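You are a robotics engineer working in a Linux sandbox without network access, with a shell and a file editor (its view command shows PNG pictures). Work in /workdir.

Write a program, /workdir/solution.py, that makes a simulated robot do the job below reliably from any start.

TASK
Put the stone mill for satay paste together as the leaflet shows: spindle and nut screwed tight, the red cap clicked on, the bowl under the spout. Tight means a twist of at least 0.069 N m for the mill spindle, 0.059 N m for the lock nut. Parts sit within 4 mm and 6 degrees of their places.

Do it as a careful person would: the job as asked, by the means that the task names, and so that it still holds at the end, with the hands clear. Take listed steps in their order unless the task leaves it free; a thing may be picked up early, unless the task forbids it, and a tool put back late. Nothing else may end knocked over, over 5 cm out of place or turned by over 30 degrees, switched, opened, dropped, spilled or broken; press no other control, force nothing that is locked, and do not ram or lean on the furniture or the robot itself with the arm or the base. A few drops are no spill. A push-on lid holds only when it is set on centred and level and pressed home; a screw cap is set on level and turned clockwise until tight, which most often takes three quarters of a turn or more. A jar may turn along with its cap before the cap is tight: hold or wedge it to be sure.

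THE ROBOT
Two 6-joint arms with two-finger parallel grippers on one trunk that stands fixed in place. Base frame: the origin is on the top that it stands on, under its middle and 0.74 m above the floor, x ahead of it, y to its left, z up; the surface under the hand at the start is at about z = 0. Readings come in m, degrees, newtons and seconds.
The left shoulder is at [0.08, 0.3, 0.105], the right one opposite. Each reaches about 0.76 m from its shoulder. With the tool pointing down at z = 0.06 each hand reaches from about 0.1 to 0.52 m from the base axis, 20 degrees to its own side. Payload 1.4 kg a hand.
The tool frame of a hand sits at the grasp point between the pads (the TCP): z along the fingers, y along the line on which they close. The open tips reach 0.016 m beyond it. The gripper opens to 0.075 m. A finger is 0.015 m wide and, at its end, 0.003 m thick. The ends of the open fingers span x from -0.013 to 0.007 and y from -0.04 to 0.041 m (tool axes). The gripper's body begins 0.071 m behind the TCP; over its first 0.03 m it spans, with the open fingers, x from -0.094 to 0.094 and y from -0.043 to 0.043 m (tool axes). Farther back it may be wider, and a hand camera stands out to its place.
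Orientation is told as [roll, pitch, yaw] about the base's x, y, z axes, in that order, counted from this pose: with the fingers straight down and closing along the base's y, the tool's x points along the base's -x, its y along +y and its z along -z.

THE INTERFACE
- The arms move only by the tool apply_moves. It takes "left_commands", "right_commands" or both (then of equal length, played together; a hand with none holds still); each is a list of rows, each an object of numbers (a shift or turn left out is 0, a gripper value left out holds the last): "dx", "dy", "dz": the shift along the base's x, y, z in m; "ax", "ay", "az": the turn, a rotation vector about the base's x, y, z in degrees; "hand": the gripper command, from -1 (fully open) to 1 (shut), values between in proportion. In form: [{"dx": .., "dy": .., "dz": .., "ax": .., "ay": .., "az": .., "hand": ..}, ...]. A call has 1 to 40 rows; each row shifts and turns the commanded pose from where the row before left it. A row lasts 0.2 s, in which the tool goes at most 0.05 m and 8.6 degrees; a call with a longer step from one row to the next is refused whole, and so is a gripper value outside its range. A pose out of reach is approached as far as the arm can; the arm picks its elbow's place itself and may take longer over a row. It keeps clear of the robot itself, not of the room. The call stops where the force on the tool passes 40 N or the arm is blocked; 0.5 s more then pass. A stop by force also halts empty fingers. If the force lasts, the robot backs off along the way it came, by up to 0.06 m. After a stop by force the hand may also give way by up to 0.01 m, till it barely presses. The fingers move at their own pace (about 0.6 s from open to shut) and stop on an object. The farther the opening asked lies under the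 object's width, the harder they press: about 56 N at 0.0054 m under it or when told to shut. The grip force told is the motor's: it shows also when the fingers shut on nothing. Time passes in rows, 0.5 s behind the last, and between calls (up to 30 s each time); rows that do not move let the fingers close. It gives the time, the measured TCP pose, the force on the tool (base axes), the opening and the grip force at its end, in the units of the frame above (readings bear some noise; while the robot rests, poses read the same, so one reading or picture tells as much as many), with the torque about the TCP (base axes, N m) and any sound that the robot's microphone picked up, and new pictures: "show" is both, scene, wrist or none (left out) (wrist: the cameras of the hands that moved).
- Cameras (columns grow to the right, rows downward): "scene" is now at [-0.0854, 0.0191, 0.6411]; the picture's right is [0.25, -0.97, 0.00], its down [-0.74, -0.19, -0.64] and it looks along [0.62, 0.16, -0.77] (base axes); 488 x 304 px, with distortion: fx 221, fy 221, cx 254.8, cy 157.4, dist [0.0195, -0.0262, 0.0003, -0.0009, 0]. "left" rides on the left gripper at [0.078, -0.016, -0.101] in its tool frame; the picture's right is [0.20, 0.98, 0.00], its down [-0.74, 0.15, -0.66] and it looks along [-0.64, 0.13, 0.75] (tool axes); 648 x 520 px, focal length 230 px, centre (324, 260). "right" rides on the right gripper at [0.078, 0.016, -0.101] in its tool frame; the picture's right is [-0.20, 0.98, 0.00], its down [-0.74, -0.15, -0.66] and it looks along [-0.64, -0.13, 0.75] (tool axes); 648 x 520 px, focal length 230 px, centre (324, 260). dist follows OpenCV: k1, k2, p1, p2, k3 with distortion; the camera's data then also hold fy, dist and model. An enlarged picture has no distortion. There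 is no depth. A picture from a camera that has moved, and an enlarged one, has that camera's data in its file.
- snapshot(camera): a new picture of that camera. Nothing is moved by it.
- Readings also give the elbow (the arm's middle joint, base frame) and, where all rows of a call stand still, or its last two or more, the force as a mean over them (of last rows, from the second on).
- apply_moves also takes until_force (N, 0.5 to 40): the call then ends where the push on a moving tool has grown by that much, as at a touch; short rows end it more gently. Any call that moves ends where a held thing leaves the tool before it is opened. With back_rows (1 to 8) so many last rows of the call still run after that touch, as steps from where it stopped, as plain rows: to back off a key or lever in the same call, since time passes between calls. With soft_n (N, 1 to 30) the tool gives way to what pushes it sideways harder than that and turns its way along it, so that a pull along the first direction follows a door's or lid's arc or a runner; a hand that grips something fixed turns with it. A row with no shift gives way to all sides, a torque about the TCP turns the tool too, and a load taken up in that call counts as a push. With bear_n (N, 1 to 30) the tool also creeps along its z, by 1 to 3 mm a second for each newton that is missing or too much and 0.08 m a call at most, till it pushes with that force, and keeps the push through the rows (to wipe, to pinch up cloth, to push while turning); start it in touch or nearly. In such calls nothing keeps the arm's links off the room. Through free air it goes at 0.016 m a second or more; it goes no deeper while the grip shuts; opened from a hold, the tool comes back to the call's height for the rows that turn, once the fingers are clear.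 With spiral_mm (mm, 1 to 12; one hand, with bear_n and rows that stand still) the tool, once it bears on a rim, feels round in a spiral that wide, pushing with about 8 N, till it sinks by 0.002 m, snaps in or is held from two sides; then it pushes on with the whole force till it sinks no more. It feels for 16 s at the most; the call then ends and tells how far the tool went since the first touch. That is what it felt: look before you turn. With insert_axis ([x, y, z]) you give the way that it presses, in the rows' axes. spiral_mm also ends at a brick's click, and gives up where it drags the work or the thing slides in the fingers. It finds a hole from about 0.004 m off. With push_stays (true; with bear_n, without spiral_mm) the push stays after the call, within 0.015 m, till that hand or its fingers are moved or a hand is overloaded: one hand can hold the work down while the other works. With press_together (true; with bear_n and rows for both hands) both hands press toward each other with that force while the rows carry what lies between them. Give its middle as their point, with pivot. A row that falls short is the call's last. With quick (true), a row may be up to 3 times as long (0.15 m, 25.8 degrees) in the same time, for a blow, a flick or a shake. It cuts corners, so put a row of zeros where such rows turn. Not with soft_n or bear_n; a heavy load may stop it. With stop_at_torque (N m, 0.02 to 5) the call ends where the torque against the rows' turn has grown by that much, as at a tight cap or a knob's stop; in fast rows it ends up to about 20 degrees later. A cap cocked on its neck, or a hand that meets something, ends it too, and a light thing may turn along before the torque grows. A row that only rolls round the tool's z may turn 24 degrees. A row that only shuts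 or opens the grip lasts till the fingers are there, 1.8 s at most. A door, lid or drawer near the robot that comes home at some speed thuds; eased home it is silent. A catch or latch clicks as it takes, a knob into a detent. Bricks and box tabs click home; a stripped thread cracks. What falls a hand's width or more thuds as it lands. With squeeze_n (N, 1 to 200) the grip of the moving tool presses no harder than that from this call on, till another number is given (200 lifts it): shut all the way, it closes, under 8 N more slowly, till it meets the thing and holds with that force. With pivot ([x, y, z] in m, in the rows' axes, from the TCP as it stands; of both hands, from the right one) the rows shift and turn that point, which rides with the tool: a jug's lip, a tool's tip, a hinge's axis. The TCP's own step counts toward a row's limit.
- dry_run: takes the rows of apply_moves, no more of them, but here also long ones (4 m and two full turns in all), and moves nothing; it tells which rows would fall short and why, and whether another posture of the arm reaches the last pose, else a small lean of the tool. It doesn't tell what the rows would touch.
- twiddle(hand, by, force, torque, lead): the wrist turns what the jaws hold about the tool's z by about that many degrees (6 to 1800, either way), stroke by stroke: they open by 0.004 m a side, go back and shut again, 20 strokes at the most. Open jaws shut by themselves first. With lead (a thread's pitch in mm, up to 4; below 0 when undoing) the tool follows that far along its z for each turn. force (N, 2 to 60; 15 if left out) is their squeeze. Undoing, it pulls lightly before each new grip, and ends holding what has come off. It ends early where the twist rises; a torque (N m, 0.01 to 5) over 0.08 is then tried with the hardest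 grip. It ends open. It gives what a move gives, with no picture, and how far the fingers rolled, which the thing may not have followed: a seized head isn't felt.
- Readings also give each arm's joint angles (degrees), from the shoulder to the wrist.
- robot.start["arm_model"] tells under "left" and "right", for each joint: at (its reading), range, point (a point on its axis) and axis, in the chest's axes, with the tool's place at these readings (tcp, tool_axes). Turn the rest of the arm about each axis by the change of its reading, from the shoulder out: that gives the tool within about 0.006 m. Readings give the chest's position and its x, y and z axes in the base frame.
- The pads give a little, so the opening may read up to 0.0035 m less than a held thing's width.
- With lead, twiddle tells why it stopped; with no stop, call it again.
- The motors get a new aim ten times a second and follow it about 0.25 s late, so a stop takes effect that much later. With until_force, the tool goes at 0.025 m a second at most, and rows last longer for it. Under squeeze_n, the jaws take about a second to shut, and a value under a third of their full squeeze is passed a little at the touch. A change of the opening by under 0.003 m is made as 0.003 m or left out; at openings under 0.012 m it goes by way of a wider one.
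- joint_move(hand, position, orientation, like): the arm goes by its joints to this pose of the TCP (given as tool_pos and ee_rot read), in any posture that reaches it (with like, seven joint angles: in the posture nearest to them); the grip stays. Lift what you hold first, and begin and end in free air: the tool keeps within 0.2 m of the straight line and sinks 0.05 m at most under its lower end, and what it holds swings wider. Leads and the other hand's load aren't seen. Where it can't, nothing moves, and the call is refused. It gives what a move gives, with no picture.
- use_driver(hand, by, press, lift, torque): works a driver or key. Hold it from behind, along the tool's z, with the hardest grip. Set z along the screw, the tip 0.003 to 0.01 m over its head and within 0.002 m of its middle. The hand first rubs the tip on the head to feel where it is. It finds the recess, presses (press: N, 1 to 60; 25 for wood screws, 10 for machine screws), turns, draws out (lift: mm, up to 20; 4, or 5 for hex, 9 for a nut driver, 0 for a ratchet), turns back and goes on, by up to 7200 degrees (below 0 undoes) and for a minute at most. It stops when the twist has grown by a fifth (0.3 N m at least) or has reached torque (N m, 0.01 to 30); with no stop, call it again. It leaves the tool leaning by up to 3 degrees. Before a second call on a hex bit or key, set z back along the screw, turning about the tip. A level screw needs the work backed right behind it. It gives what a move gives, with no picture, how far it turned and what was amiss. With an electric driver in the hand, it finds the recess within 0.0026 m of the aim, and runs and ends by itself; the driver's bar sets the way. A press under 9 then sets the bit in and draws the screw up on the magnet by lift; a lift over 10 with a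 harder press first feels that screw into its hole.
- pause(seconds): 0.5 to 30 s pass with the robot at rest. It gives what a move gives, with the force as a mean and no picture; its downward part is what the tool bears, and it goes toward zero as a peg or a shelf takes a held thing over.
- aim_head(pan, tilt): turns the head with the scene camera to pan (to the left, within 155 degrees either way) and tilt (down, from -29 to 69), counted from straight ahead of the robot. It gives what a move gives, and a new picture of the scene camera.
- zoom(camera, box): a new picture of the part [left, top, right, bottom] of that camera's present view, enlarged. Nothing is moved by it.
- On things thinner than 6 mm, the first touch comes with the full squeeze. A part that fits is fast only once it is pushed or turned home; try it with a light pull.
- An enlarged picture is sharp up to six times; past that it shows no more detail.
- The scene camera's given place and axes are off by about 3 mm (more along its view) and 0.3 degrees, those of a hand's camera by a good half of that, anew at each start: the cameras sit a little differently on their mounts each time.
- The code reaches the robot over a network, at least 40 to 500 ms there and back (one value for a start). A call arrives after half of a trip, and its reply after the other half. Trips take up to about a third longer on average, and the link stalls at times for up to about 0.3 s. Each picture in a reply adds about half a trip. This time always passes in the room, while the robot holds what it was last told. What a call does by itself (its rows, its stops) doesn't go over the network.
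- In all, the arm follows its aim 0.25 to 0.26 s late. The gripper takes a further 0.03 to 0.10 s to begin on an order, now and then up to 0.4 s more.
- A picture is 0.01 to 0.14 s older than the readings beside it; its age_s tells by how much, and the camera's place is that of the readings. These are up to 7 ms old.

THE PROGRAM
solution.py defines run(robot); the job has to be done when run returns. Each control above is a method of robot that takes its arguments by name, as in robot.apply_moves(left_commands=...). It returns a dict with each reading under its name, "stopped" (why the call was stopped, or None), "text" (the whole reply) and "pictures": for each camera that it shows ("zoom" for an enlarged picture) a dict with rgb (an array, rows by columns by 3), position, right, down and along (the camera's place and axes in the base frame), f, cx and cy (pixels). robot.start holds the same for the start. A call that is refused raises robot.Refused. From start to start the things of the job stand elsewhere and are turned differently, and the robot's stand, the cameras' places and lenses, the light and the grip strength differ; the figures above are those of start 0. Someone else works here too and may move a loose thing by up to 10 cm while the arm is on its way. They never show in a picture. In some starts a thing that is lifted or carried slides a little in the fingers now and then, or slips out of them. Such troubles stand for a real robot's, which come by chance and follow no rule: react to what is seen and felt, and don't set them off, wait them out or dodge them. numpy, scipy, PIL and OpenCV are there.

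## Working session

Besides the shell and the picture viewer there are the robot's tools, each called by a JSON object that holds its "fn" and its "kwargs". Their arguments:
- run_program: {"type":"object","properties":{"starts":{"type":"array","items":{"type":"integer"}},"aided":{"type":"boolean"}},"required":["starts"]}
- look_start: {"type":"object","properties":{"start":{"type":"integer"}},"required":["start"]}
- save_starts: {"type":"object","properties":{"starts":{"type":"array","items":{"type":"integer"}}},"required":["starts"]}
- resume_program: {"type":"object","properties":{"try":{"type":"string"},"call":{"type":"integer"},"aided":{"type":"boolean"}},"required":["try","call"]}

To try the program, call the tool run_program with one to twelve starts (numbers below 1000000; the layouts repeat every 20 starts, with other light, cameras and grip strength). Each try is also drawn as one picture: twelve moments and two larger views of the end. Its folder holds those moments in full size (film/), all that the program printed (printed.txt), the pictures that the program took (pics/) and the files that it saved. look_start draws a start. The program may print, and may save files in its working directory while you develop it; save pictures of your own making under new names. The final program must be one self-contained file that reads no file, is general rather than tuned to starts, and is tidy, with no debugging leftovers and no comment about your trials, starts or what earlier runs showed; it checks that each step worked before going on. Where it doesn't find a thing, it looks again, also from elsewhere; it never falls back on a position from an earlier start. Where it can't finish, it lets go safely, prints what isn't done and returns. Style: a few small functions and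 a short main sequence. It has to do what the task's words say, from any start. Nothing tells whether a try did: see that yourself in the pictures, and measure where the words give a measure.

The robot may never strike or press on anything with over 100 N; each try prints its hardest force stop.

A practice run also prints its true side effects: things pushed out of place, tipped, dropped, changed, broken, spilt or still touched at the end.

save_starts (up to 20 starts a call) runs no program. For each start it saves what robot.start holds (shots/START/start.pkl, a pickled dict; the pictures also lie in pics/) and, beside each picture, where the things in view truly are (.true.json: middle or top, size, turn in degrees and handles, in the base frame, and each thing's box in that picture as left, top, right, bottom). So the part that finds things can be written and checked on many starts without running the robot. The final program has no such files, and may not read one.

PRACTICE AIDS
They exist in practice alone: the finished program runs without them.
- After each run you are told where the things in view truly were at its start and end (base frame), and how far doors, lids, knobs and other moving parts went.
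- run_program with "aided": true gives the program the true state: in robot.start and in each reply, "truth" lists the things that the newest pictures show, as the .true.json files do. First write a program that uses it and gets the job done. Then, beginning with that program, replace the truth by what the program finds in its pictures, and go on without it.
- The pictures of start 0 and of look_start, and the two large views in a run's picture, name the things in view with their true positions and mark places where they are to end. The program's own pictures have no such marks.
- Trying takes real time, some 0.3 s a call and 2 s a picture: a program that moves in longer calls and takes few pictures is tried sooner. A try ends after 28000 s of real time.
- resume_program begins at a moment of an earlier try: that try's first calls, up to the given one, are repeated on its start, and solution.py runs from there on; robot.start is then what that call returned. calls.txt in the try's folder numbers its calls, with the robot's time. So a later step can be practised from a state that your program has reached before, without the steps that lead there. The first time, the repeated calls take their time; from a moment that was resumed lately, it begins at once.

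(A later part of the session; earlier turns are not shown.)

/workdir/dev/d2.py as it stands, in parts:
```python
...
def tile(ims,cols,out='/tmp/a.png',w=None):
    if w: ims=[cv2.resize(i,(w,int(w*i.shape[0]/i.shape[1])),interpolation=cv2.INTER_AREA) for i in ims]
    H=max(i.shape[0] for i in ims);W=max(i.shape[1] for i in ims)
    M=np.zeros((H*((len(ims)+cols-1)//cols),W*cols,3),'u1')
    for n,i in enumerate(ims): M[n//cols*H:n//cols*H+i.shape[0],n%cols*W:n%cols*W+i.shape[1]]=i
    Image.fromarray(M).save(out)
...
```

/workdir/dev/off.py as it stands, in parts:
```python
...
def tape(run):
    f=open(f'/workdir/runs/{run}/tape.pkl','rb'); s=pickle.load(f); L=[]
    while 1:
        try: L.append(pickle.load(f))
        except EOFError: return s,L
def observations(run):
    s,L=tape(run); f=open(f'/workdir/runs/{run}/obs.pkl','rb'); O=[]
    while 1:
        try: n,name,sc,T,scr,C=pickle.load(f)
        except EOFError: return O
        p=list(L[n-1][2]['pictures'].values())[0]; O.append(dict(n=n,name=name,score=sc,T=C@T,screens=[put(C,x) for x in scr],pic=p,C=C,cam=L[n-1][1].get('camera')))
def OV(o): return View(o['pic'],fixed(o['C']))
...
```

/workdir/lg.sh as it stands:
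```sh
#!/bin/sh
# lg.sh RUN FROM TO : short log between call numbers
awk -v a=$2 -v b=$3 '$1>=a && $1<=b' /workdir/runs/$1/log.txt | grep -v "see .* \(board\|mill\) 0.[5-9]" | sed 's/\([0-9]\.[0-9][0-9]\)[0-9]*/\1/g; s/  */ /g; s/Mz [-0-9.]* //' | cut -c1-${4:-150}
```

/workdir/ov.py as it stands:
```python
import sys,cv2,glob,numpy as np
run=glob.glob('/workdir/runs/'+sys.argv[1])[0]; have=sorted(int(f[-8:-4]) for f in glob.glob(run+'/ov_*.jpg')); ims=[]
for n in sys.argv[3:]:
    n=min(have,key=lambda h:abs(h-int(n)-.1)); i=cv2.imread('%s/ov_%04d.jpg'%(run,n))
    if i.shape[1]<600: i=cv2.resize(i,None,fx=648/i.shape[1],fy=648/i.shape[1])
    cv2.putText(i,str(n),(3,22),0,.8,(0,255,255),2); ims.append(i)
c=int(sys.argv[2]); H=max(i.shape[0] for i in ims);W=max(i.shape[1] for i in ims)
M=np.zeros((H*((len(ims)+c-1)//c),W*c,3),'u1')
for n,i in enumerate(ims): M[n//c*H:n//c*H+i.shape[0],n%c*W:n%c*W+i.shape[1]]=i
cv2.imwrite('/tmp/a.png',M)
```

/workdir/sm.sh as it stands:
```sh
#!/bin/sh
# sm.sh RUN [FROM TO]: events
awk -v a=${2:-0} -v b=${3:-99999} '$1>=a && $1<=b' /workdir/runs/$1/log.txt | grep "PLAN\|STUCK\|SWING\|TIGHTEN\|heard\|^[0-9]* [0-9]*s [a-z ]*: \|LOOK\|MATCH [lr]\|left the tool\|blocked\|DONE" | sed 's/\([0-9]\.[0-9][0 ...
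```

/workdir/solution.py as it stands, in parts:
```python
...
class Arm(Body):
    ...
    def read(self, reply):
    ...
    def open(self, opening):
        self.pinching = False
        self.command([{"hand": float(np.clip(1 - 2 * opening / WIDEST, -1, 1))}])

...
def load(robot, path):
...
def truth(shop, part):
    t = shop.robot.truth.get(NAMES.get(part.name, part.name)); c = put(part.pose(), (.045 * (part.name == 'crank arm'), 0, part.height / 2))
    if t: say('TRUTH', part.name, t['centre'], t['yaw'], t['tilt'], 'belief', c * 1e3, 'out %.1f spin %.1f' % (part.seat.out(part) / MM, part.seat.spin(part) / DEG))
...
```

View /tmp/a.png

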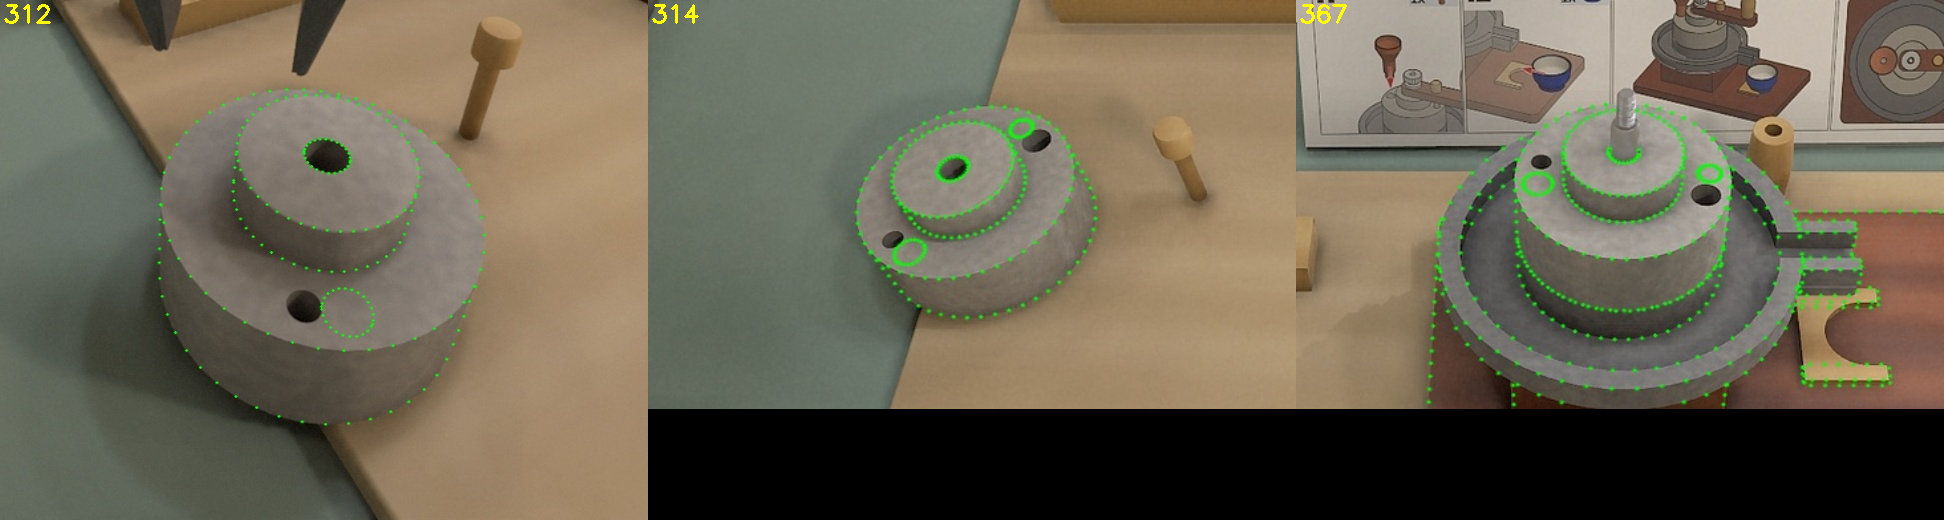

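```bash
cd /workdir; ./lg.sh 021_start26 466 501 | grep -v " mv \|FOUND\|MATCH scene"; grep "FOUND crank arm\|MATCH scene crank arm" runs/021_start26/log.txt | head -7;  echo; ./sm.sh 021_start33 300 520 | cut -c1-900; python3 ov.py 021_start26 3 475 478 479
```

```text
468 829s see right f518 crank arm 0.60 [-0.14 0.08 0.46 -0.13 0.27 -0.06] 
468 829s see right f518 spindle 0.69 [-0.16 0.02 0.08 -0.02 -0.08 -0.02] 
468 829s see scene f1200 spindle 0.63 [ 0.05 0.06 0.02 -0.01 0.01 -0. ] 
468 829s see scene f1200 crank arm 0.78 [-0.16 0.08 0.13 0.02 -0.09 -0.02] 
468 829s TRUTH crank arm [0.39, -0.06, 0.18] -120.0 1 belief [387.39 -64.99 182.27] out 0.3 spin -30.1
473 834s see right f700 upper stone 0.56 [ 0.11 0.12 0.1 -0.01 0.02 -2.72] 
473 834s see right f700 crank arm 0.54 [-0.05 -0.44 0.02 -1.56 -0.37 0.22] 
475 842s see scene f1199 upper stone 0.63 [-0.09 -0.12 -0.03 0.01 -0.01 0.01] 
475 842s see scene f1199 crank arm 0.24 [ 0. 0. 0. -0. -0. 0.] MISS
475 842s see scene f1199 crank arm 0.46 [ 0. 0. 0. -0. -0. 0.] MISS
475 842s TRUTH upper stone [0.41, -0.02, 0.12] 73.0 0 belief [409.96 -26.65 123.71] out -0.2 spin -3.3
475 842s TRUTH crank arm [0.38, -0.06, 0.18] -121.0 8 belief [388.06 -65.15 183.26] out 0.0 spin -29.9
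475 842s SWING crank arm left -29.85 0.0
478 850s see left f230 mill 0.41 [ 2.22 -0.68 0.51 -0.05 -0.18 -0.06] 
479 850s see left f416 crank arm 0.17 [ 0. -0. 0. 0. 0. -0.] MISS
479 850s crank arm: it does not lie as it did
483 858s see scene f1003 upper stone 0.68 [-0.04 -0.07 -0. 0. -0. 2.62] 
483 858s see scene f1003 crank arm 0.72 [ 0.2 0.05 3.17 -0.01 6.79 -1.99] 
497 858s see scene f959 white washer 0.98 [ 2.68 0.24 -3.88 -0.91 1.76 1.3 ] 
497 858s see scene f959 crank grip 0.90 [ 0.91 -0.46 -0.47 -0.47 -0.51 -0.49] 
497 858s see scene f959 feed hopper 0.94 [ 2.08 -1.35 2.12 0.01 0.07 0.3 ] 
497 858s see scene f959 drive peg 0.92 [-0.42 -0.24 0.55 -0.05 0.07 -0.26] 
497 858s see scene f959 lock nut 0.89 [ 1.88 2.43 -3.85 7.22 -5.1 -0.59] 
497 858s see scene f959 crank arm 0.86 [-0.01 0.1 -0.12 -0. -0.01 -0.01] 
497 858s see scene f959 bowl 0.74 [ 0.08 -0.02 0.01 -0.04 -0.33 0.48] 
497 858s see scene f959 red cap 0.89 [-1.64 -0. -2.35 -0.86 -0.46 -1.1 ] 
499 896s LOOK crank arm right 12 14 0.64 22
500 896s MATCH right crank arm 0.46 11
19 14s MATCH scene crank arm 0.82 72
19 14s FOUND crank arm 0.82 72 [ 268.   -296.91   50.89] tilt 7 None
425 763s FOUND crank arm 0.72 55 [ 269.26 -296.56   51.74] tilt 7 None
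497 858s MATCH scene crank arm 0.78 41
497 858s FOUND crank arm 0.78 41 [385.17 -67.63 180.17] tilt 8 in seat
501 916s MATCH scene crank arm 0.43 9
501 916s MATCH scene crank arm 0.43 9

339 LOOK brass ring left 10 10 0.86 15;340 MATCH left brass ring 0.93 24;342 PLAN brass ring right cost 2.1 lean 45 ;405 LOOK upper stone left 9 9 0.62 42;406 MATCH left upper stone 0.73 67;408 PLAN upper stone left cost 1.4 lean 52 ;471 LOOK crank arm left 8 8 0.69 57;472 MATCH left crank arm 0.65 49;474 PLAN crank arm right cost 2.1 lean 52 ;
```

View /tmp/a.png

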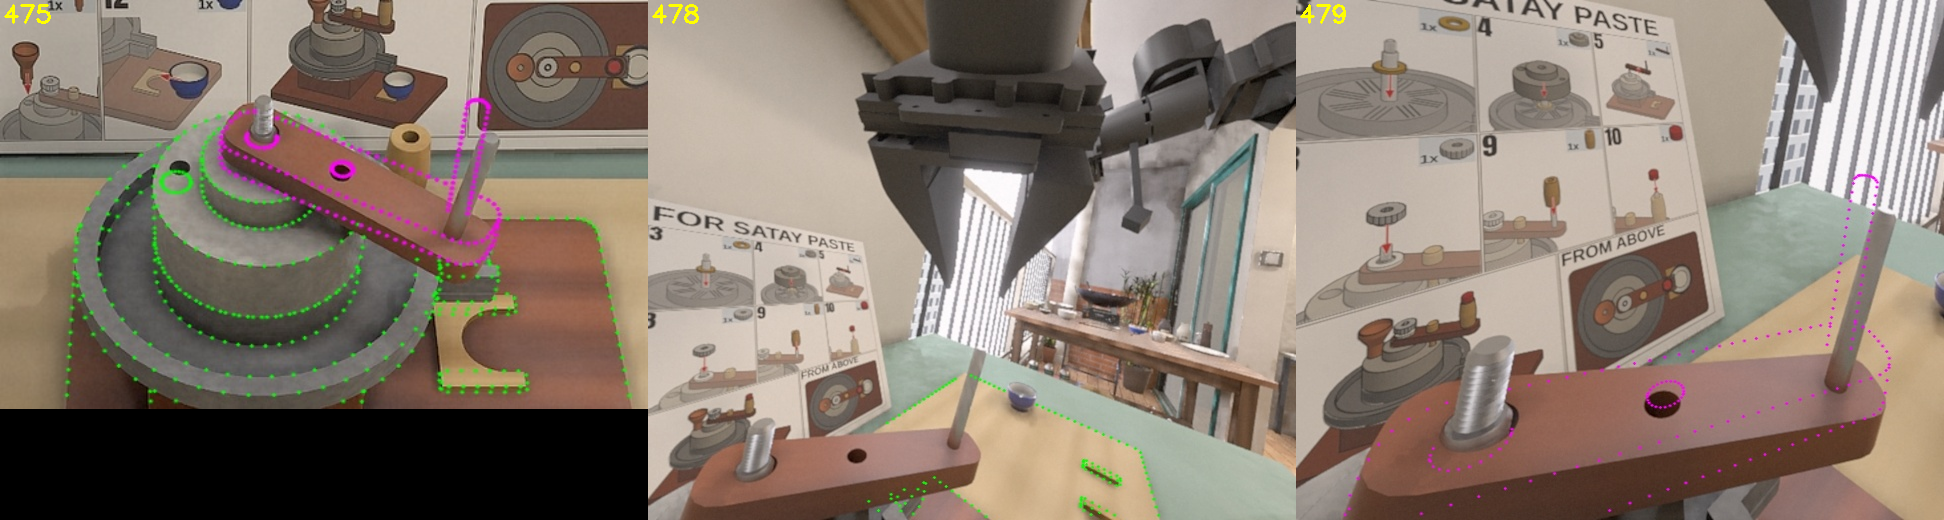

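```bash
cd /workdir; ./lg.sh 021_start33 474 530 170 | grep -v "FOUND\|MATCH scene\|mill 0\|board 0" | head -70; python3 ov.py 021_start33 3 479 490 497
```

```text
474 844s see scene f1141 crank arm 0.89 [-0.29 -0.15 -0.08 -0.03 0.03 0.03] 
474 844s TRUTH crank arm [0.28, -0.14, 0.04] 77.0 0 belief [ 278.62 -149.52 43.73] out -139.5 spin 166.6
474 844s PLAN crank arm right cost 2.1 lean 52 [ 8.38 63.24 80.05 13.88 47.91 61.11] seat
475 846s mv r 1 [0. 0. 0.] p [ 405.5 -331.2 401.5] F [0.2, 0.5, -0.8] o 31.3 0.0 
476 853s mv r 29 [-109.41 216.67 -293.89] p [ 296.5 -116.1 108.3] F [2.5, -1.3, -0.5] o 31.3 0.0 
478 853s see right f700 crank arm 0.76 [-0.21 -0.08 0.1 0.07 0.03 0.01] 
479 856s mv r 5 [ -2.21 2.45 -33.43] p [ 293.9 -113. 74.4] F [4.5, -1.3, -0.6] o 31.3 0.1 
480 856s see right f657 crank arm 0.67 [ 0.03 -0.04 0.13 0.06 0.05 0.01] 
481 858s mv r 4 [ 0.48 -0.5 -21.1 ] p [ 293.9 -113.4 55.7] F [-0.2, 0.1, 0.3] o 31.3 0.1 
482 860s mv r 3 [ 0.39 -0.08 -1.92] p [ 293.5 -113.6 52.3] F [-1.3, 0.8, 0.6] o 31.3 0.0 
483 861s mv r 3 [0.62 0.07 0.7 ] p [ 295.8 -113.1 52.4] F [-1.3, -0.3, -0.3] o 31.3 0.0 
484 862s mv r 3 [-0.85 -0.24 0.54] p [ 295.6 -113.2 52.5] F [0.9, 0.5, -0.6] o 31.3 0.0 
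485 864s mv r 3 [-0.73 -0.18 0.48] p [ 294.2 -113.7 52.8] F [0.5, 0.2, -1.1] o 31.3 0.1 
486 864s see right f561 crank arm 0.62 [-0.21 -0.19 -0.32 0.08 -0.01 0.02] 
487 865s mv r 3 [ 0.34 -0.05 0.19] p [ 294.2 -113.6 52.9] F [0.8, 0.1, -0.1] o 31.3 0.1 
488 867s mv r 1 [0. 0. 0.] {'squeeze_n': 40} p [ 293.6 -113.9 53.8] F [0.2, -0.5, -0.2] o 6.4 45.5 
489 869s mv r 7 [ 0.01 -0.24 54.08] p [ 294.3 -114.8 104.9] F [0.4, 0.0, -1.3] o 6.4 45.5 
490 878s mv r 40 [146.42 52.89 152.9 ] p [440.7 -61.2 258.1] F [1.1, 3.6, 1.5] o 6.4 45.9 
491 879s mv r 1 [-0.34 10.47 -3.9 ] p [439.7 -50.9 253.9] F [-1.5, -3.9, -2.2] o 6.4 45.8 
494 879s see right f562 crank arm 0.50 [ 0.05 -5.1 0.89 -0.51 0.31 3.01] 
494 879s see right f562 spindle 0.00 [0. 0. 0. 0. 0. 0.] MISS
494 879s see scene f1140 spindle 0.12 [ 0. 0. 0. -0. 0. -0.] MISS
494 879s see scene f1140 crank arm 0.00 [-0. 0. 0. -0. 0. -0.] MISS
495 882s mv r 4 [ -0.74 -1.6 -12.35] p [438.9 -52.2 243.1] F [-0.8, -0.8, -1.4] o 6.4 45.5 
496 883s mv r 3 [ 0.05 -0.24 -1.24] p [439.1 -52.7 241.7] F [-0.7, -2.0, -0.4] o 6.4 45.8 
499 883s see right f548 crank arm 0.47 [-0. -0.09 0.19 -0.07 0.06 0.01] 
499 883s see right f548 spindle 0.00 [ 0. 0. 0. -0. 0. -0.] MISS
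499 883s see scene f1140 spindle 0.00 [-0. 0. 0. -0. 0. -0.] MISS
499 883s see scene f1140 crank arm 0.00 [ 0. 0. 0. 0. 0. -0.] MISS
500 886s mv r 1 [ 0.02 -0.01 -2.79] p [439. -52.4 239.7] F [-0.6, -1.4, -1.0] o 6.4 45.6 
500 886s down [ 0.46 -0.2 -0.68 -0.03 0.06 0.27]
501 886s mv r 1 [ 0.11 -0.29 -3.29] p [439.1 -52.9 235.2] F [1.8, 4.4, 1.8] o 6.4 45.3 
501 886s down [-0.91 0.19 0.82 -0.19 -0.03 0.09]
504 886s see right f546 crank arm 0.48 [ 0.01 -0.04 0.01 0.08 -0.11 0.01] 
504 886s see right f546 spindle 0.00 [ 0. -0. 0. -0. -0. -0.] MISS
504 886s see scene f1140 spindle 0.00 [ 0. 0. 0. -0. 0. -0.] MISS
504 886s see scene f1140 crank arm 0.00 [-0. -0. 0. 0. -0. -0.] MISS
505 889s mv r 1 [ 0.19 0.11 -1.16] p [439.3 -53. 234.8] F [-0.1, 0.0, -0.2] o 6.4 45.6 
505 889s down [ 0.67 0.19 -0.35 -0.22 0.18 -0.02]
506 890s mv r 1 [-0.02 0.23 -3.26] p [439.8 -52.2 229.6] F [1.1, 4.1, 0.9] o 6.4 45.5 
506 890s down [-1.47 -0.75 1.29 0.09 0.18 -0.03]
506 890s TRUTH crank arm [0.43, -0.01, 0.21] -73.0 0 belief [428. -16.63 215.51] out 32.4 spin 20.1
507 891s mv r 2 [-0.53 -0.55 -3.17] p [439.8 -53.3 229.2] F [0.6, 1.2, 1.5] o 6.4 45.8 
507 891s feed 32.16 2.76 [ 0.73 0.77 0. 0.27 -0.02 -0.17]
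508 892s mv r 2 [-0.53 0.55 -3. ] p [439.4 -52.7 228.5] F [1.8, 1.9, 2.7] o 6.4 45.5 
508 892s feed 31.92 5.06 [-0.22 0.7 0. 0.65 0.27 -0.03]
509 893s mv r 1 [-0.13 -0.05 -2.53] p [439.2 -52.9 228.1] F [-1.6, -1.9, -0.2] o 6.4 45.4 
509 893s feed 31.58 7.19 [-0.14 0.37 0. 0.7 0.3 0.06]
510 894s mv r 1 [ 0.07 0.15 -2.47] p [439.3 -52.5 228.1] F [-1.7, -3.7, -1.6] o 6.4 45.4 
510 894s feed 31.11 9.66 [-0.23 0.5 0. 0.32 0.02 -0.09]
511 895s mv r 1 [-0.04 -0.24 -2.94] p [439.3 -54.1 225.3] F [-1.2, -3.6, 0.7] o 6.4 46.2 
511 895s feed 27.87 9.81 [ 1.53 -0.24 0. 0.1 -0.28 -0.08]
512 896s mv r 4 [-0.06 1.4 -9.65] p [438.8 -53.3 216.8] F [0.8, 2.0, 1.9] o 6.4 46.2 
512 896s feed 19.12 10.95 [ 0.75 -0.87 0. -0.24 -0.42 0.04]
513 898s mv r 5 [ 0.4 0.64 -12.11] p [440.5 -53.2 203.8] F [0.4, 1.1, 2.1] o 6.4 45.0 
513 898s feed 6.36 10.06 [ 1.19 1.05 0. -0.05 -0.27 -0.04]
514 899s mv r 2 [-1.32 0.56 -5.39] p [439.7 -52.8 200.5] F [0.5, 0.2, 2.6] o 6.4 45.7 
514 899s feed 3.28 12.15 [ 0.46 0.84 0. 0.13 -0.13 -0.22]
515 900s mv r 2 [-0.53 0.18 -5.18] p [440.5 -52.7 196.1] F [1.9, 1.6, 2.7] o 6.4 45.8 
515 900s feed -0.98 12.92 [ 0.62 1.98 -0. 0.53 -0.07 -0.23]
516 901s mv r 2 [-1.34 0.09 -5.04] p [440. -52.7 194.5] F [1.9, 1.0, 3.2] o 6.7 46.2 
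516 901s feed -1.38 16.36 [-0.14 2.28 -0. 1.37 0.68 -0.3 ]
519 901s see right f509 crank arm 0.21 [ 0. -0. 0. 0. -0. 0.] MISS
519 901s see right f509 crank arm 0.41 [ 0. -0. 0. 0. -0. 0.] MISS
519 901s see right f509 spindle 0.09 [-0. 0. -0. 0. 0. -0.] MISS
519 901s see scene f1140 spindle 0.00 [ 0. 0. 0. -0. -0. -0.] MISS
519 901s see scene f1140 crank arm 0.00 [-0. -0. 0. -0. 0. -0.] MISS
519 901s TRUTH crank arm [0.44, -0.01, 0.19] -83.0 27 belief [429.64 -17.83 181.74] out -0.7 spin 19.5
520 904s mv r 1 [ 3.53 -3.8 16.52] p [440.2 -53.9 196.1] F [2.8, 7.6, 0.8] o 6.7 46.3 
521 906s mv r 1 [0. 0. 0.] p [439.6 -54.6 196.2] F [-0.3, -0.5, 0.3] o 20.7 0.0 
```

View /tmp/a.png

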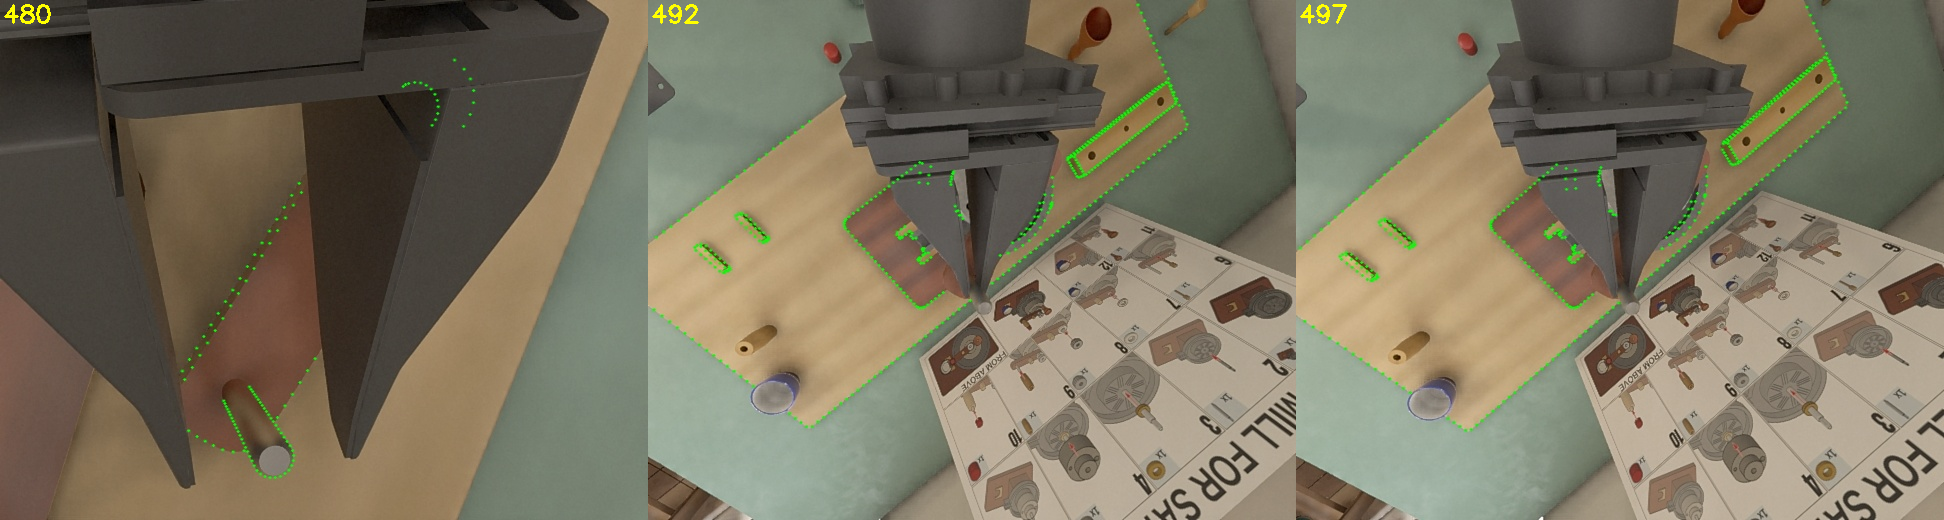

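```bash
cd /workdir; grep "LOOK crank\|FOUND crank arm\|MATCH [lr].* crank\|TRUTH crank\|PLAN\|crank arm: " runs/021_start33/log.txt | awk '$1>520' | sed 's/  */ /g' | awk '!/LOOK/ || $(NF-1)>0.55' | grep -v "MATCH.* 0.[0-3]" | cut -c1-120 | head -40;  echo; ./lg.sh 021_start37 0 9999 150 | grep "drive peg" | grep -v scene | head -12; grep "TRUTH lock\|FOUND lock\|PLAN lock\|nut: " runs/021_start35/log.txt | cut -c1-150 | head -24
```

```text
526 917s crank arm: it is not where it was left
551 997s LOOK crank arm left 36 126 0.59 26
567 1087s MATCH right crank arm 0.40 5
576 1156s LOOK crank arm right 146 1099 0.64 20
591 1256s MATCH right crank arm 0.40 9
601 1326s crank arm: it is nowhere to be seen
617 1326s FOUND crank arm 0.55 14 [ 238.44 -619.59 36.43] tilt 27 None
623 1413s LOOK crank arm right 101 316 0.58 25
624 1413s MATCH right crank arm 0.47 11
630 1449s LOOK crank arm right 37 99 0.59 15
631 1449s MATCH right crank arm 0.41 -4
634 1476s LOOK crank arm left 23 62 0.64 34
651 1573s MATCH right crank arm 0.41 2
679 1762s crank arm: it is nowhere to be seen
695 1762s FOUND crank arm 0.55 13 [ 240.52 -619.12 37.22] tilt 27 None
702 1852s MATCH right crank arm 0.45 6
732 2035s MATCH right crank arm 0.43 5
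751 2170s LOOK crank arm right 56 435 0.56 23
752 2170s MATCH right crank arm 0.47 9
756 2202s crank arm: it is nowhere to be seen
772 2202s FOUND crank arm 0.55 13 [ 248.95 -619.64 36.29] tilt 27 None
775 2242s MATCH right crank arm 0.47 20
779 2291s MATCH right crank arm 0.48 12
786 2327s MATCH right crank arm 0.53 17
786 2327s FOUND crank arm 0.53 17 [493.81 -21.84 36.18] tilt 118 None
788 2351s TRUTH crank arm [0.541, -0.041, 0.015] -96.0 118 belief [493.81 -21.84 36.18] out -112.4 spin -15.2
788 2351s crank arm: there is no way to hold it
804 2351s FOUND crank arm 0.53 12 [ 233.59 -613.09 34.93] tilt 35 None
808 2404s FOUND crank arm 0.54 8 [ 255.73 -636.93 36.52] tilt 13 None
817 2479s LOOK crank arm right 85 221 0.60 27
818 2479s MATCH right crank arm 0.41 2
855 2707s LOOK crank arm right 97 639 0.64 19
856 2707s MATCH right crank arm 0.59 19
856 2707s FOUND crank arm 0.59 19 [492.84 -37.36 35.61] tilt 106 None
858 2740s TRUTH crank arm [0.541, -0.041, 0.015] -96.0 118 belief [492.84 -37.36 35.61] out -88.0 spin 169.1
858 2740s crank arm: there is no way to hold it
874 2740s FOUND crank arm 0.52 10 [ 254.21 -618.68 37.26] tilt 25 None
883 2844s LOOK crank arm right 84 216 0.58 22
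884 2844s MATCH right crank arm 0.56 16
884 2844s FOUND crank arm 0.56 16 [ 98.94 -657.53 10.37] tilt 106 None

19 14s FOUND drive peg 0.81 16 [442.96 179.8 37.51] tilt 1 None
57 127s FOUND drive peg 0.78 14 [447.76 181.14 34.82] tilt 1 None
425 811s LOOK drive peg left 10 10 0.78 17
426 811s MATCH left drive peg 0.80 24
426 811s see left f700 drive peg 0.83 [-0.12 0.12 0.16 -0.06 -0.06 2.96] 
426 811s FOUND drive peg 0.80 24 [446.77 181.79 36.14] tilt 0 None
428 823s TRUTH drive peg [0.45, 0.18, 0.03] -160.0 0 belief [446.83 181.73 35.51] out -110.7 spin 93.7
428 823s PLAN drive peg left cost 1.1 lean 53 [-16.5 89.98 60.83 81.18 -1.25 3.67] seat
432 829s see left f700 drive peg 0.88 [-0.32 0.07 0.07 -0.11 -0.14 0.26] 
434 832s see left f700 drive peg 0.00 [ 0. 0. 0. 0. -0. 0.] MISS
434 832s drive peg: it does not lie as it did
452 839s FOUND drive peg 0.78 14 [445.7 181.36 36.46] tilt 1 None
19 14s FOUND lock nut 0.62 5 [219.91  66.01  24.72] tilt 44 None
57 128s FOUND lock nut 0.65 10 [336.68 -51.21 111.5 ] tilt 61 None
623 1050s FOUND lock nut 0.76 16 [133.85 182.84  12.06] tilt 92 None
626 1090s FOUND lock nut 0.58 6 [132.8  188.23   8.52] tilt 92 None
628 1099s TRUTH lock nut [0.134, 0.182, 0.013] 94.0 90 belief [133.24 182.23  13.59] out -151.3 spin 3.4
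628 1099s PLAN lock nut left cost 2.6 lean 90 [-84.61 112.26  48.07  14.09   2.32  92.32] seat
650 1128s lock nut: the fingers missed it
670 1139s FOUND lock nut 0.76 16 [135.07 182.87  13.05] tilt 91 None
674 1190s FOUND lock nut 0.71 12 [523.71 257.29  15.37] tilt 94 None
678 1222s FOUND lock nut 0.73 4 [ 330.34 -320.69   20.04] tilt 128 None
693 1309s FOUND lock nut 0.68 16 [521.46  59.97   9.67] tilt 82 None
695 1332s TRUTH lock nut [0.136, 0.183, 0.014] 93.0 90 belief [521.46  59.97   9.67] out -156.0 spin 170.4
695 1332s lock nut: there is no way to hold it
711 1332s FOUND lock nut 0.78 19 [135.25 183.06  12.59] tilt 91 None
726 1460s FOUND lock nut 0.65 15 [525.78 -23.03  21.67] tilt 71 None
728 1474s TRUTH lock nut [0.136, 0.183, 0.014] 93.0 90 belief [525.78 -23.03  21.67] out -145.4 spin -54.9
728 1474s lock nut: there is no way to hold it
744 1474s FOUND lock nut 0.70 11 [527.43 258.99  11.27] tilt 95 None
747 1515s FOUND lock nut 0.62 8 [552.78 239.95  24.06] tilt 103 None
749 1524s TRUTH lock nut [0.136, 0.183, 0.014] 93.0 90 belief [552.78 239.95  24.06] out -138.6 spin -115.6
749 1524s lock nut: there is no way to hold it
765 1524s FOUND lock nut 0.79 19 [135.35 183.16  12.57] tilt 91 None
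768 1565s FOUND lock nut 0.64 10 [134.27 182.77  13.87] tilt 90 None
770 1576s TRUTH lock nut [0.136, 0.183, 0.014] 93.0 90 belief [134.82 182.85  13.67] out -151.4 spin 3.4
```

```bash
cd /workdir; cat > dev/pics.py <<'E'
from off import *
# pics.py cols RUN:n ... raw pictures (or overlays if there is one)
ims=[];T={}
for a in sys.argv[2:]:
    r,n=a.split(':'); r=r.replace('_','_start'); n=int(n); f=f'/workdir/runs/{r}/ov_{n:04d}.jpg'
    if os.path.exists(f): im=cv2.imread(f)[...,::-1].copy()
    else:
        if r not in T: T[r]=tape(r)[1]
        k,p=list(T[r][n-1][2]['pictures'].items())[0]; im=(255*(p['rgb']/255)**.7).astype('u1')
        if p['down'][2]>0: im=im[::-1,::-1].copy()
    im=cv2.resize(im,(520,int(520*im.shape[0]/im.shape[1])),interpolation=cv2.INTER_AREA)
    cv2.putText(im,a,(3,18),0,.6,(255,255,0),2); ims.append(im)
tile(ims,int(sys.argv[1]))
E
grep "LOOK lock\|MATCH [lr].* lock" runs/021_start35/log.txt | head -8;  ./lg.sh 021_start35 629 651 130 | grep -v "mill\|board" | tail -22; python3 dev/pics.py 3 021_33:786 021_33:856 021_37:432 021_37:434 021_35:626 021_35:648
```

```text
607 1038s LOOK lock nut right 10 13 0.50 4
608 1038s MATCH right lock nut 0.23 -6
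625 1090s LOOK lock nut right 10 10 0.64 10
626 1090s MATCH right lock nut 0.58 6
672 1179s LOOK lock nut left 9 9 0.90 5
673 1179s MATCH left lock nut 0.00 -inf
676 1212s LOOK lock nut left 9 9 0.76 9
677 1212s MATCH left lock nut 0.46 4
630 1108s mv l 33 [-276.43 -160.56 -331.49] p [123.5 170.8 79.5] F [0.4, -0.2, 1.6] o 49.4 0.1 
632 1108s see left f700 lock nut 0.63 [-0.06 0.23 0.14 -0.38 0.2 -0.19] 
633 1111s mv l 5 [ -0.02 -2.48 -31.08] p [123.7 167.7 48.1] F [-1.0, 0.4, 0.7] o 49.4 0.1 
634 1111s see left f700 lock nut 0.62 [-0.43 -0.13 -0.16 -0.25 0.13 0.06] 
635 1112s mv l 4 [ -0.11 0.74 -19.76] p [123.6 167.9 43.8] F [0.1, -0.4, -0.7] o 49.4 0.1 left hand out of reach, approached as fa
636 1113s mv l 4 [ -0. 0.34 -12.39] p [123.5 168. 43.8] F [-0.8, -0.7, 1.5] o 49.4 0.0 left hand out of reach, approached as far a
637 1114s mv l 3 [ 0.07 0.18 -10.86] p [123.5 168. 43.8] F [0.0, -0.8, 0.6] o 49.4 0.1 left hand out of reach, approached as far a
638 1115s mv l 3 [ 0.07 0.12 -9.31] p [123.5 168. 43.8] F [-0.6, 0.1, 0.7] o 49.4 0.1 left hand out of reach, approached as far as
639 1116s mv l 3 [ 0.07 0.12 -9.31] p [123.5 168.1 43.8] F [0.5, -0.1, 0.6] o 49.4 0.1 left hand out of reach, approached as far a
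640 1117s mv l 3 [ 0.07 0.06 -9.31] p [123.4 168.1 43.8] F [-0.9, -0.1, 0.6] o 49.4 0.0 left hand out of reach, approached as far 
641 1118s mv l 3 [ 0.11 0.02 -7.77] p [123.4 168.1 43.8] F [-0.1, -0.3, 0.8] o 49.4 0.1 left hand out of reach, approached as far 
642 1118s see left f700 lock nut 0.69 [-0.16 -0.35 0.28 -0.2 0.02 -1.46] 
643 1119s mv l 4 [ -0.01 0.18 -16.04] p [123.4 168.1 43.7] F [-0.3, 0.5, -0.3] o 49.4 0.1 left hand out of reach, approached as fa
644 1120s mv l 4 [ 0.01 0.02 -12.76] p [123.4 168.2 43.7] F [0.2, -0.8, 0.8] o 49.4 0.1 left hand out of reach, approached as far 
645 1121s mv l 3 [ 0.01 -0.11 -11.17] p [123.4 168.2 43.7] F [-0.2, -0.1, 0.0] o 49.4 0.2 left hand out of reach, approached as fa
646 1122s mv l 3 [ 0.02 -0.15 -9.58] p [123.4 168.2 43.7] F [0.1, -0.9, 1.3] o 49.4 0.1 left hand out of reach, approached as far 
647 1122s mv l 3 [ 0.02 -0.15 -9.58] p [123.4 168.2 43.7] F [-0.6, 0.5, 1.6] o 49.4 0.1 left hand out of reach, approached as far 
648 1123s mv l 3 [ 0.02 -0.15 -9.58] p [123.4 168.2 43.7] F [-0.3, 0.7, 0.6] o 49.4 0.0 left hand out of reach, approached as far 
649 1124s mv l 3 [ 0.02 -0.16 -7.98] p [123.4 168.2 43.6] F [-0.5, -0.2, 1.4] o 49.4 0.0 left hand out of reach, approached as far
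650 1128s mv l 1 [0. 0. 0.] {'squeeze_n': 20} p [124.6 165.7 45.6] F [-0.3, 0.1, 1.6] o 0.0 4.7 
650 1128s lock nut: the fingers missed it
651 1129s mv l 1 [ 1.21 -2.47 2.05] p [124.9 165.4 45.8] F [-0.9, 0.1, 0.5] o 0.0 4.3 Traceback (most recent call last):
  File "/workdir/dev/pics.py", line 9, in <module>
    k,p=list(T[r][n-1][2]['pictures'].items())[0]; im=(255*(p['rgb']/255)**.7).astype('u1')
        ~~~~~~~~~~~~~~~~~~~~~~~~~~~~~~~~~~~~~~^^^
IndexError: list index out of range
```

View /tmp/a.png

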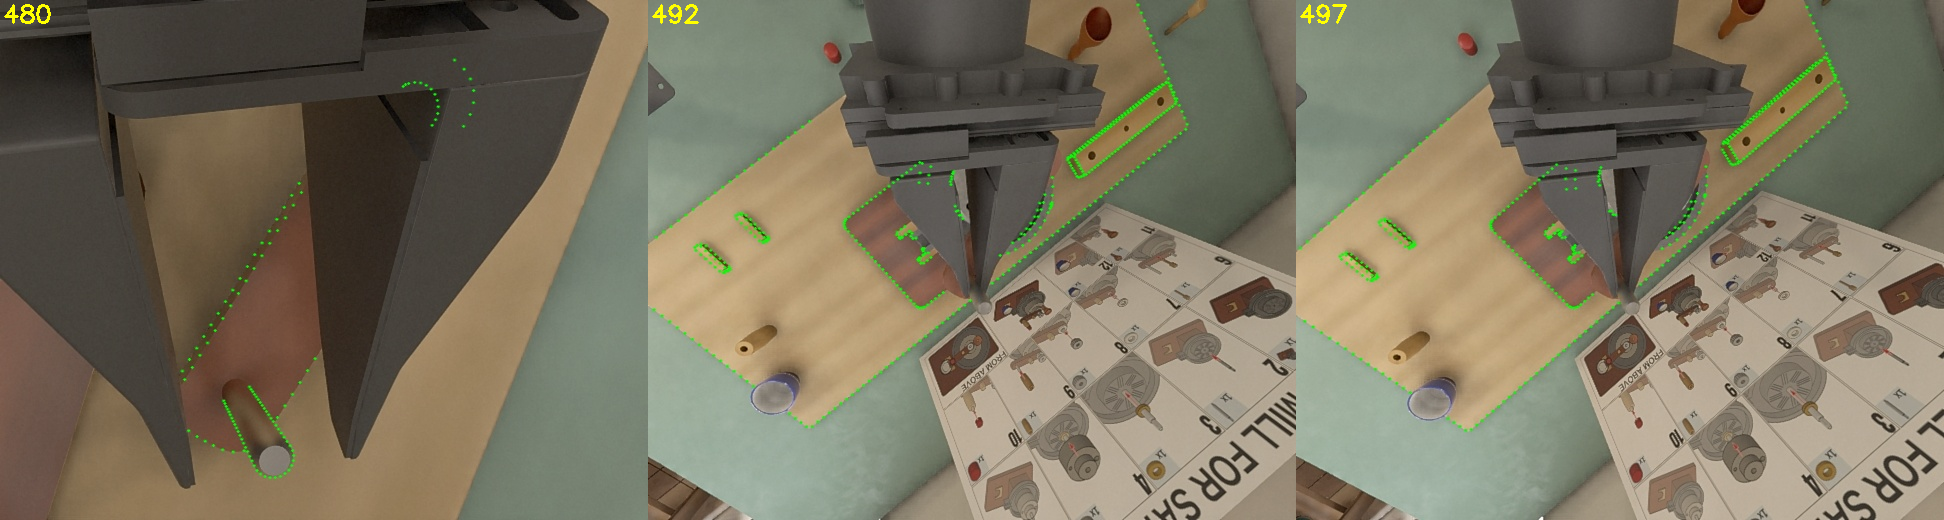

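```bash
cd /workdir; grep "^635 " runs/021_start35/log.txt | cut -c1-500; grep -h "out of reach" runs/0[12]*/log.txt | cut -d']' -f2,4 | awk '{$7="";$8="";$9="";print}' | cut -c1-190 | awk 'NR%25==1' | head; grep -c "out of reach" runs/02*/log.txt | grep -v ":0"; python3 dev/pics.py 3 021_33:786 021_33:856 021_37:432 021_37:434 021_35:626 021_35:642 021_35:608 021_35:673 021_35:693
```

```text
635 1112s   mv l 4 [ -0.11   0.74 -19.76]  p [123.6 167.9  43.8] F [0.1, -0.4, -0.7] Mz 0.02 o 49.4 0.1 left hand out of reach, approached as far as the arm can: row 1 (row 1: the arm would meet the robot's body; short by 0.006 m and 0.0 degrees)
p [415. 81.7 198.8] Mz -0.01    left hand out of reach, approached as far as the arm can: row 6 (row 6: joint 4 at its end (1 is at the shoulder); short by 0.013 m and 0.0 degrees)
p [422.8 1.7 171.8] Mz -0.19    left hand out of reach, approached as far as the arm can: row 1 (row 1: joint 4 at its end (1 is at the shoulder); short by 0.007 m and 2.0 degrees)
p [448.6 -5.7 170.9] Mz -0.16    left hand out of reach, approached as far as the arm can: row 4 (row 4: joint 4 at its end (1 is at the shoulder); short by 0.01 m and 1.0 degrees)
p [ 397.6 -296.9 144.5] Mz    0.0 right hand out of reach, approached as far as the arm can: row 2 (row 2: joint 4 at its end (1 is at the shoulder); short by 0.015 m and 0.0 degrees)
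p [124.2 169.3 41.1] Mz 0.01    left hand out of reach, approached as far as the arm can: row 1 (row 1: the arm would meet the robot's body; short by 0.01 m and 0.0 degrees)
runs/020_start1/log.txt:2
runs/020_start10/log.txt:1
runs/020_start11/log.txt:2
runs/020_start12/log.txt:2
runs/020_start14/log.txt:2
runs/020_start19/log.txt:2
runs/020_start3/log.txt:2
runs/020_start5/log.txt:5
runs/020_start7/log.txt:1
runs/020_start9/log.txt:2
runs/021_start23/log.txt:1
runs/021_start29/log.txt:1
runs/021_start35/log.txt:28
```

View /tmp/a.png

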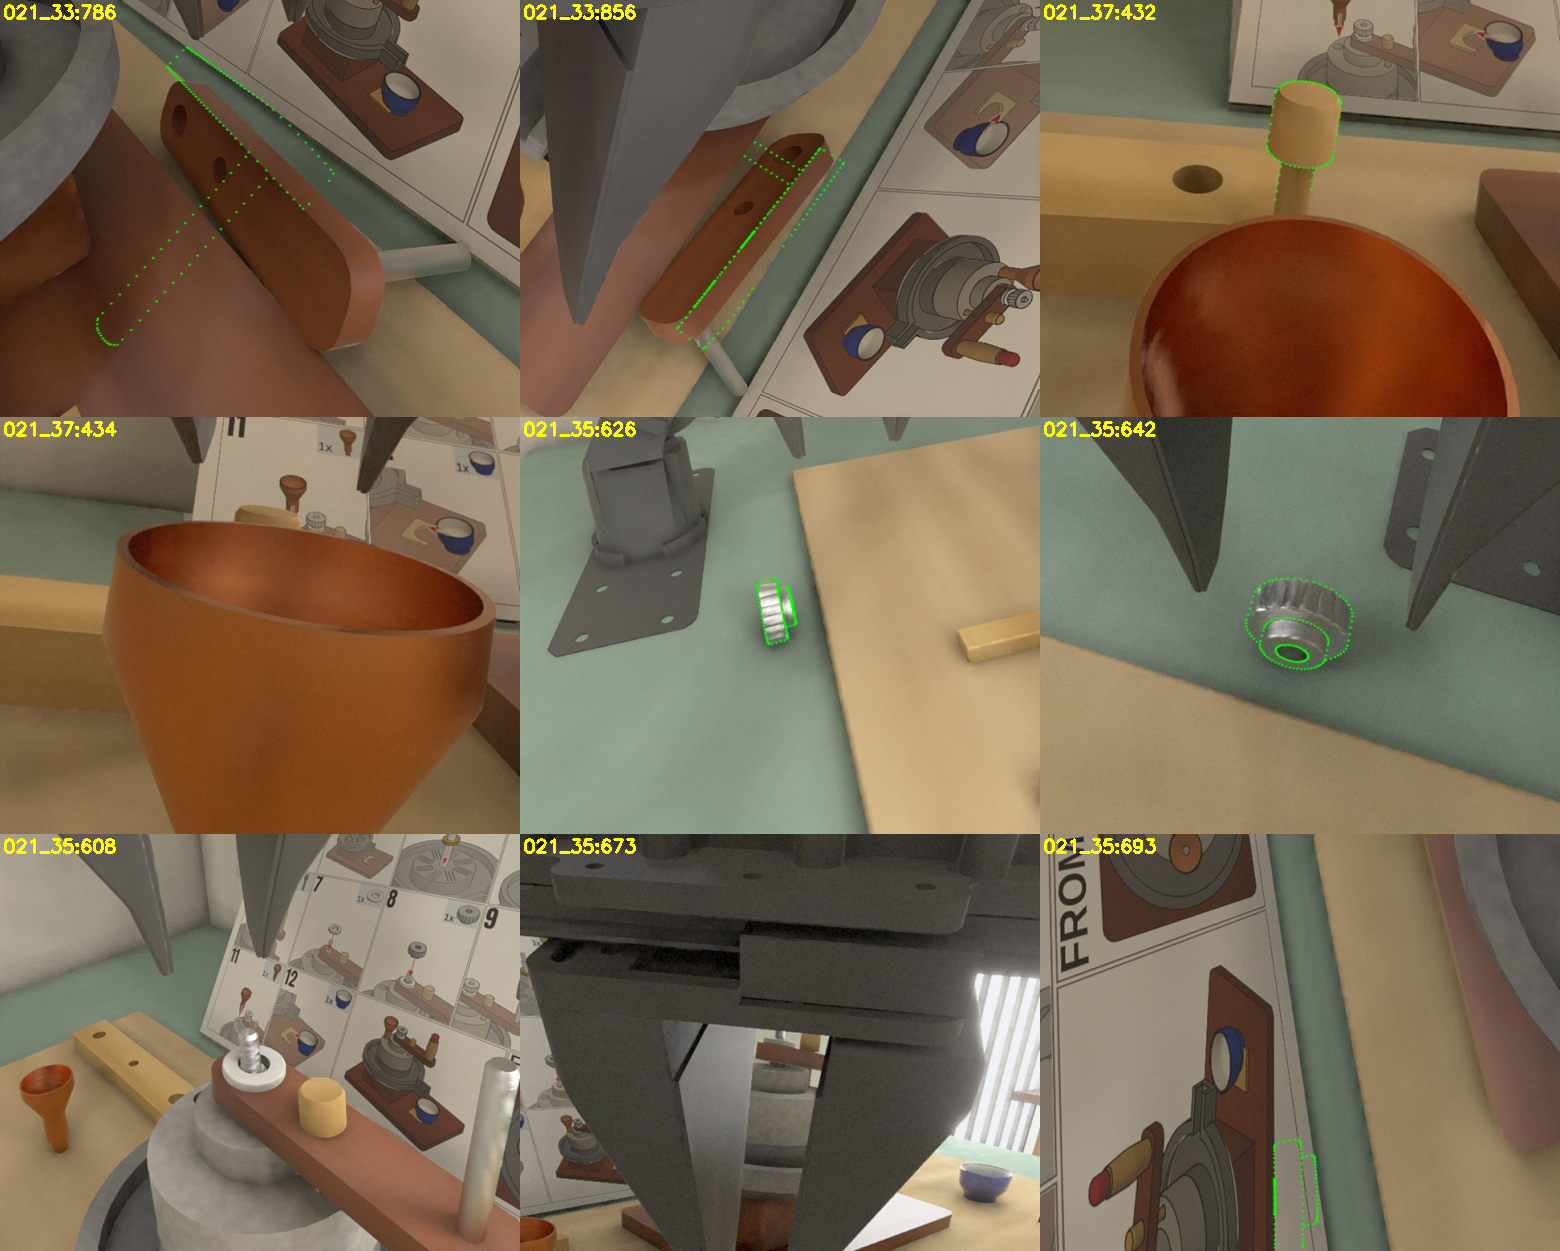

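```bash
cd /workdir; mkdir -p data; cat > dev/replay.py <<'E'
# replay.py RUN ... : dump the state at each spot / adopt call with a hand's camera
import sys,os,pickle,glob,copy
class Stop(BaseException): pass
def one(run,tag,limit):
    G={'__name__':'sol'}; os.chdir('/tmp'); exec(compile(open(f'/workdir/runs/{run}/solution.py').read(),'sol','exec'),G)
    f=open(f'/workdir/runs/{run}/tape.pkl','rb'); start=pickle.load(f)
    class R:
        Refused=KeyError; n=0; truth={}; clock=0; log=open('/dev/null','w'); obs=open('/dev/null','wb')
        def nxt(s):
            r=pickle.load(f)[2]; s.n+=1
            for t in r.get('truth',[]): s.truth[t['name']]=t
            return r
        def __getattr__(s,k): return lambda **kw: s.nxt()
    r=R(); r.start=start; G['DEV']['robot']=r; G['Belief'].measure=G['_measure']
    shop,=G['load'](r,f'/workdir/runs/{run}/state_{tag}.pkl'); n0=G['DEV']['n0']; G['DEV']['n0']=0
    while r.n<n0: r.nxt()
    part=shop.parts[int(tag[1:])]; count=[0]
    def wrap(name):
        old=G[name]
        def new(shop,view,p,arg):
            if p is part and (name=='spot' or view.camera is not shop.head):
                v=copy.copy(view); v.logs=v.slopes=None; v.open=None; lenses=shop.lenses; shop.lenses=None
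                os.chdir('/workdir/data'); G['save'](shop,f'{run}_{r.n:04d}_{name}',v,p,arg,r.truth.get(G['NAMES'].get(p.name,p.name))); os.chdir('/tmp'); shop.lenses=lenses
                count[0]+=1
                if count[0]>=limit: raise Stop
            return old(shop,view,p,arg)
        G[name]=new
    wrap('spot'); wrap('adopt')
    if limit<20:
        def stop(*a): raise Stop
        G['carry']=stop
    try: G['persist'](shop,G['_install'],part)
    except (Stop,EOFError): pass
    print(run,tag,count[0],flush=True)
for a in sys.argv[1:]:
    run,*tags=a.split(',')
    for t in tags or sorted(os.path.basename(f)[6:-4] for f in glob.glob(f'/workdir/runs/{run}/state_p*.pkl')): one(run,t.split(':')[0],int((t+':7').split(':')[1]))
E
export OMP_NUM_THREADS=1 OPENBLAS_NUM_THREADS=1
(python3 dev/replay.py 021_start21 021_start29,p0,p3,p6,p9,p10 021_start35,p0,p3,p6:20 > /tmp/o1 2>&1 &  python3 dev/replay.py 021_start23 021_start38,p0,p3,p6,p9,p10 021_start37,p0 021_start26,p2,p3:20 > /tmp/o2 2>&1; wait); cat /tmp/o1 /tmp/o2 | tr '\n' ';'; du -sh data
```

```text
021_start21 p0 5;021_start21 p1 2;021_start21 p10 2;021_start21 p2 2;021_start21 p3 2;021_start21 p4 2;021_start21 p5 2;021_start21 p6 2;021_start21 p7 2;021_start21 p8 2;021_start21 p9 2;021_start29 p0 2;021_start29 p3 2;021_start29 p6 2;021_start29 p9 2;021_start29 p10 2;021_start35 p0 5;021_start35 p3 2;lock nut: the fingers missed it;021_start35 p6 20;021_start23 p0 2;021_start23 p1 2;021_start23 p10 2;021_start23 p2 2;021_start23 p3 3;021_start23 p4 7;021_start23 p5 5;021_start23 p6 2;021_start23 p7 2;021_start23 p8 2;021_start23 p9 2;021_start38 p0 5;021_start38 p3 2;021_start38 p6 2;021_start38 p9 2;021_start38 p10 2;021_start37 p0 5;021_start26 p2 2;crank arm: it does not lie as it did;021_start26 p3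 20;488M	data
```

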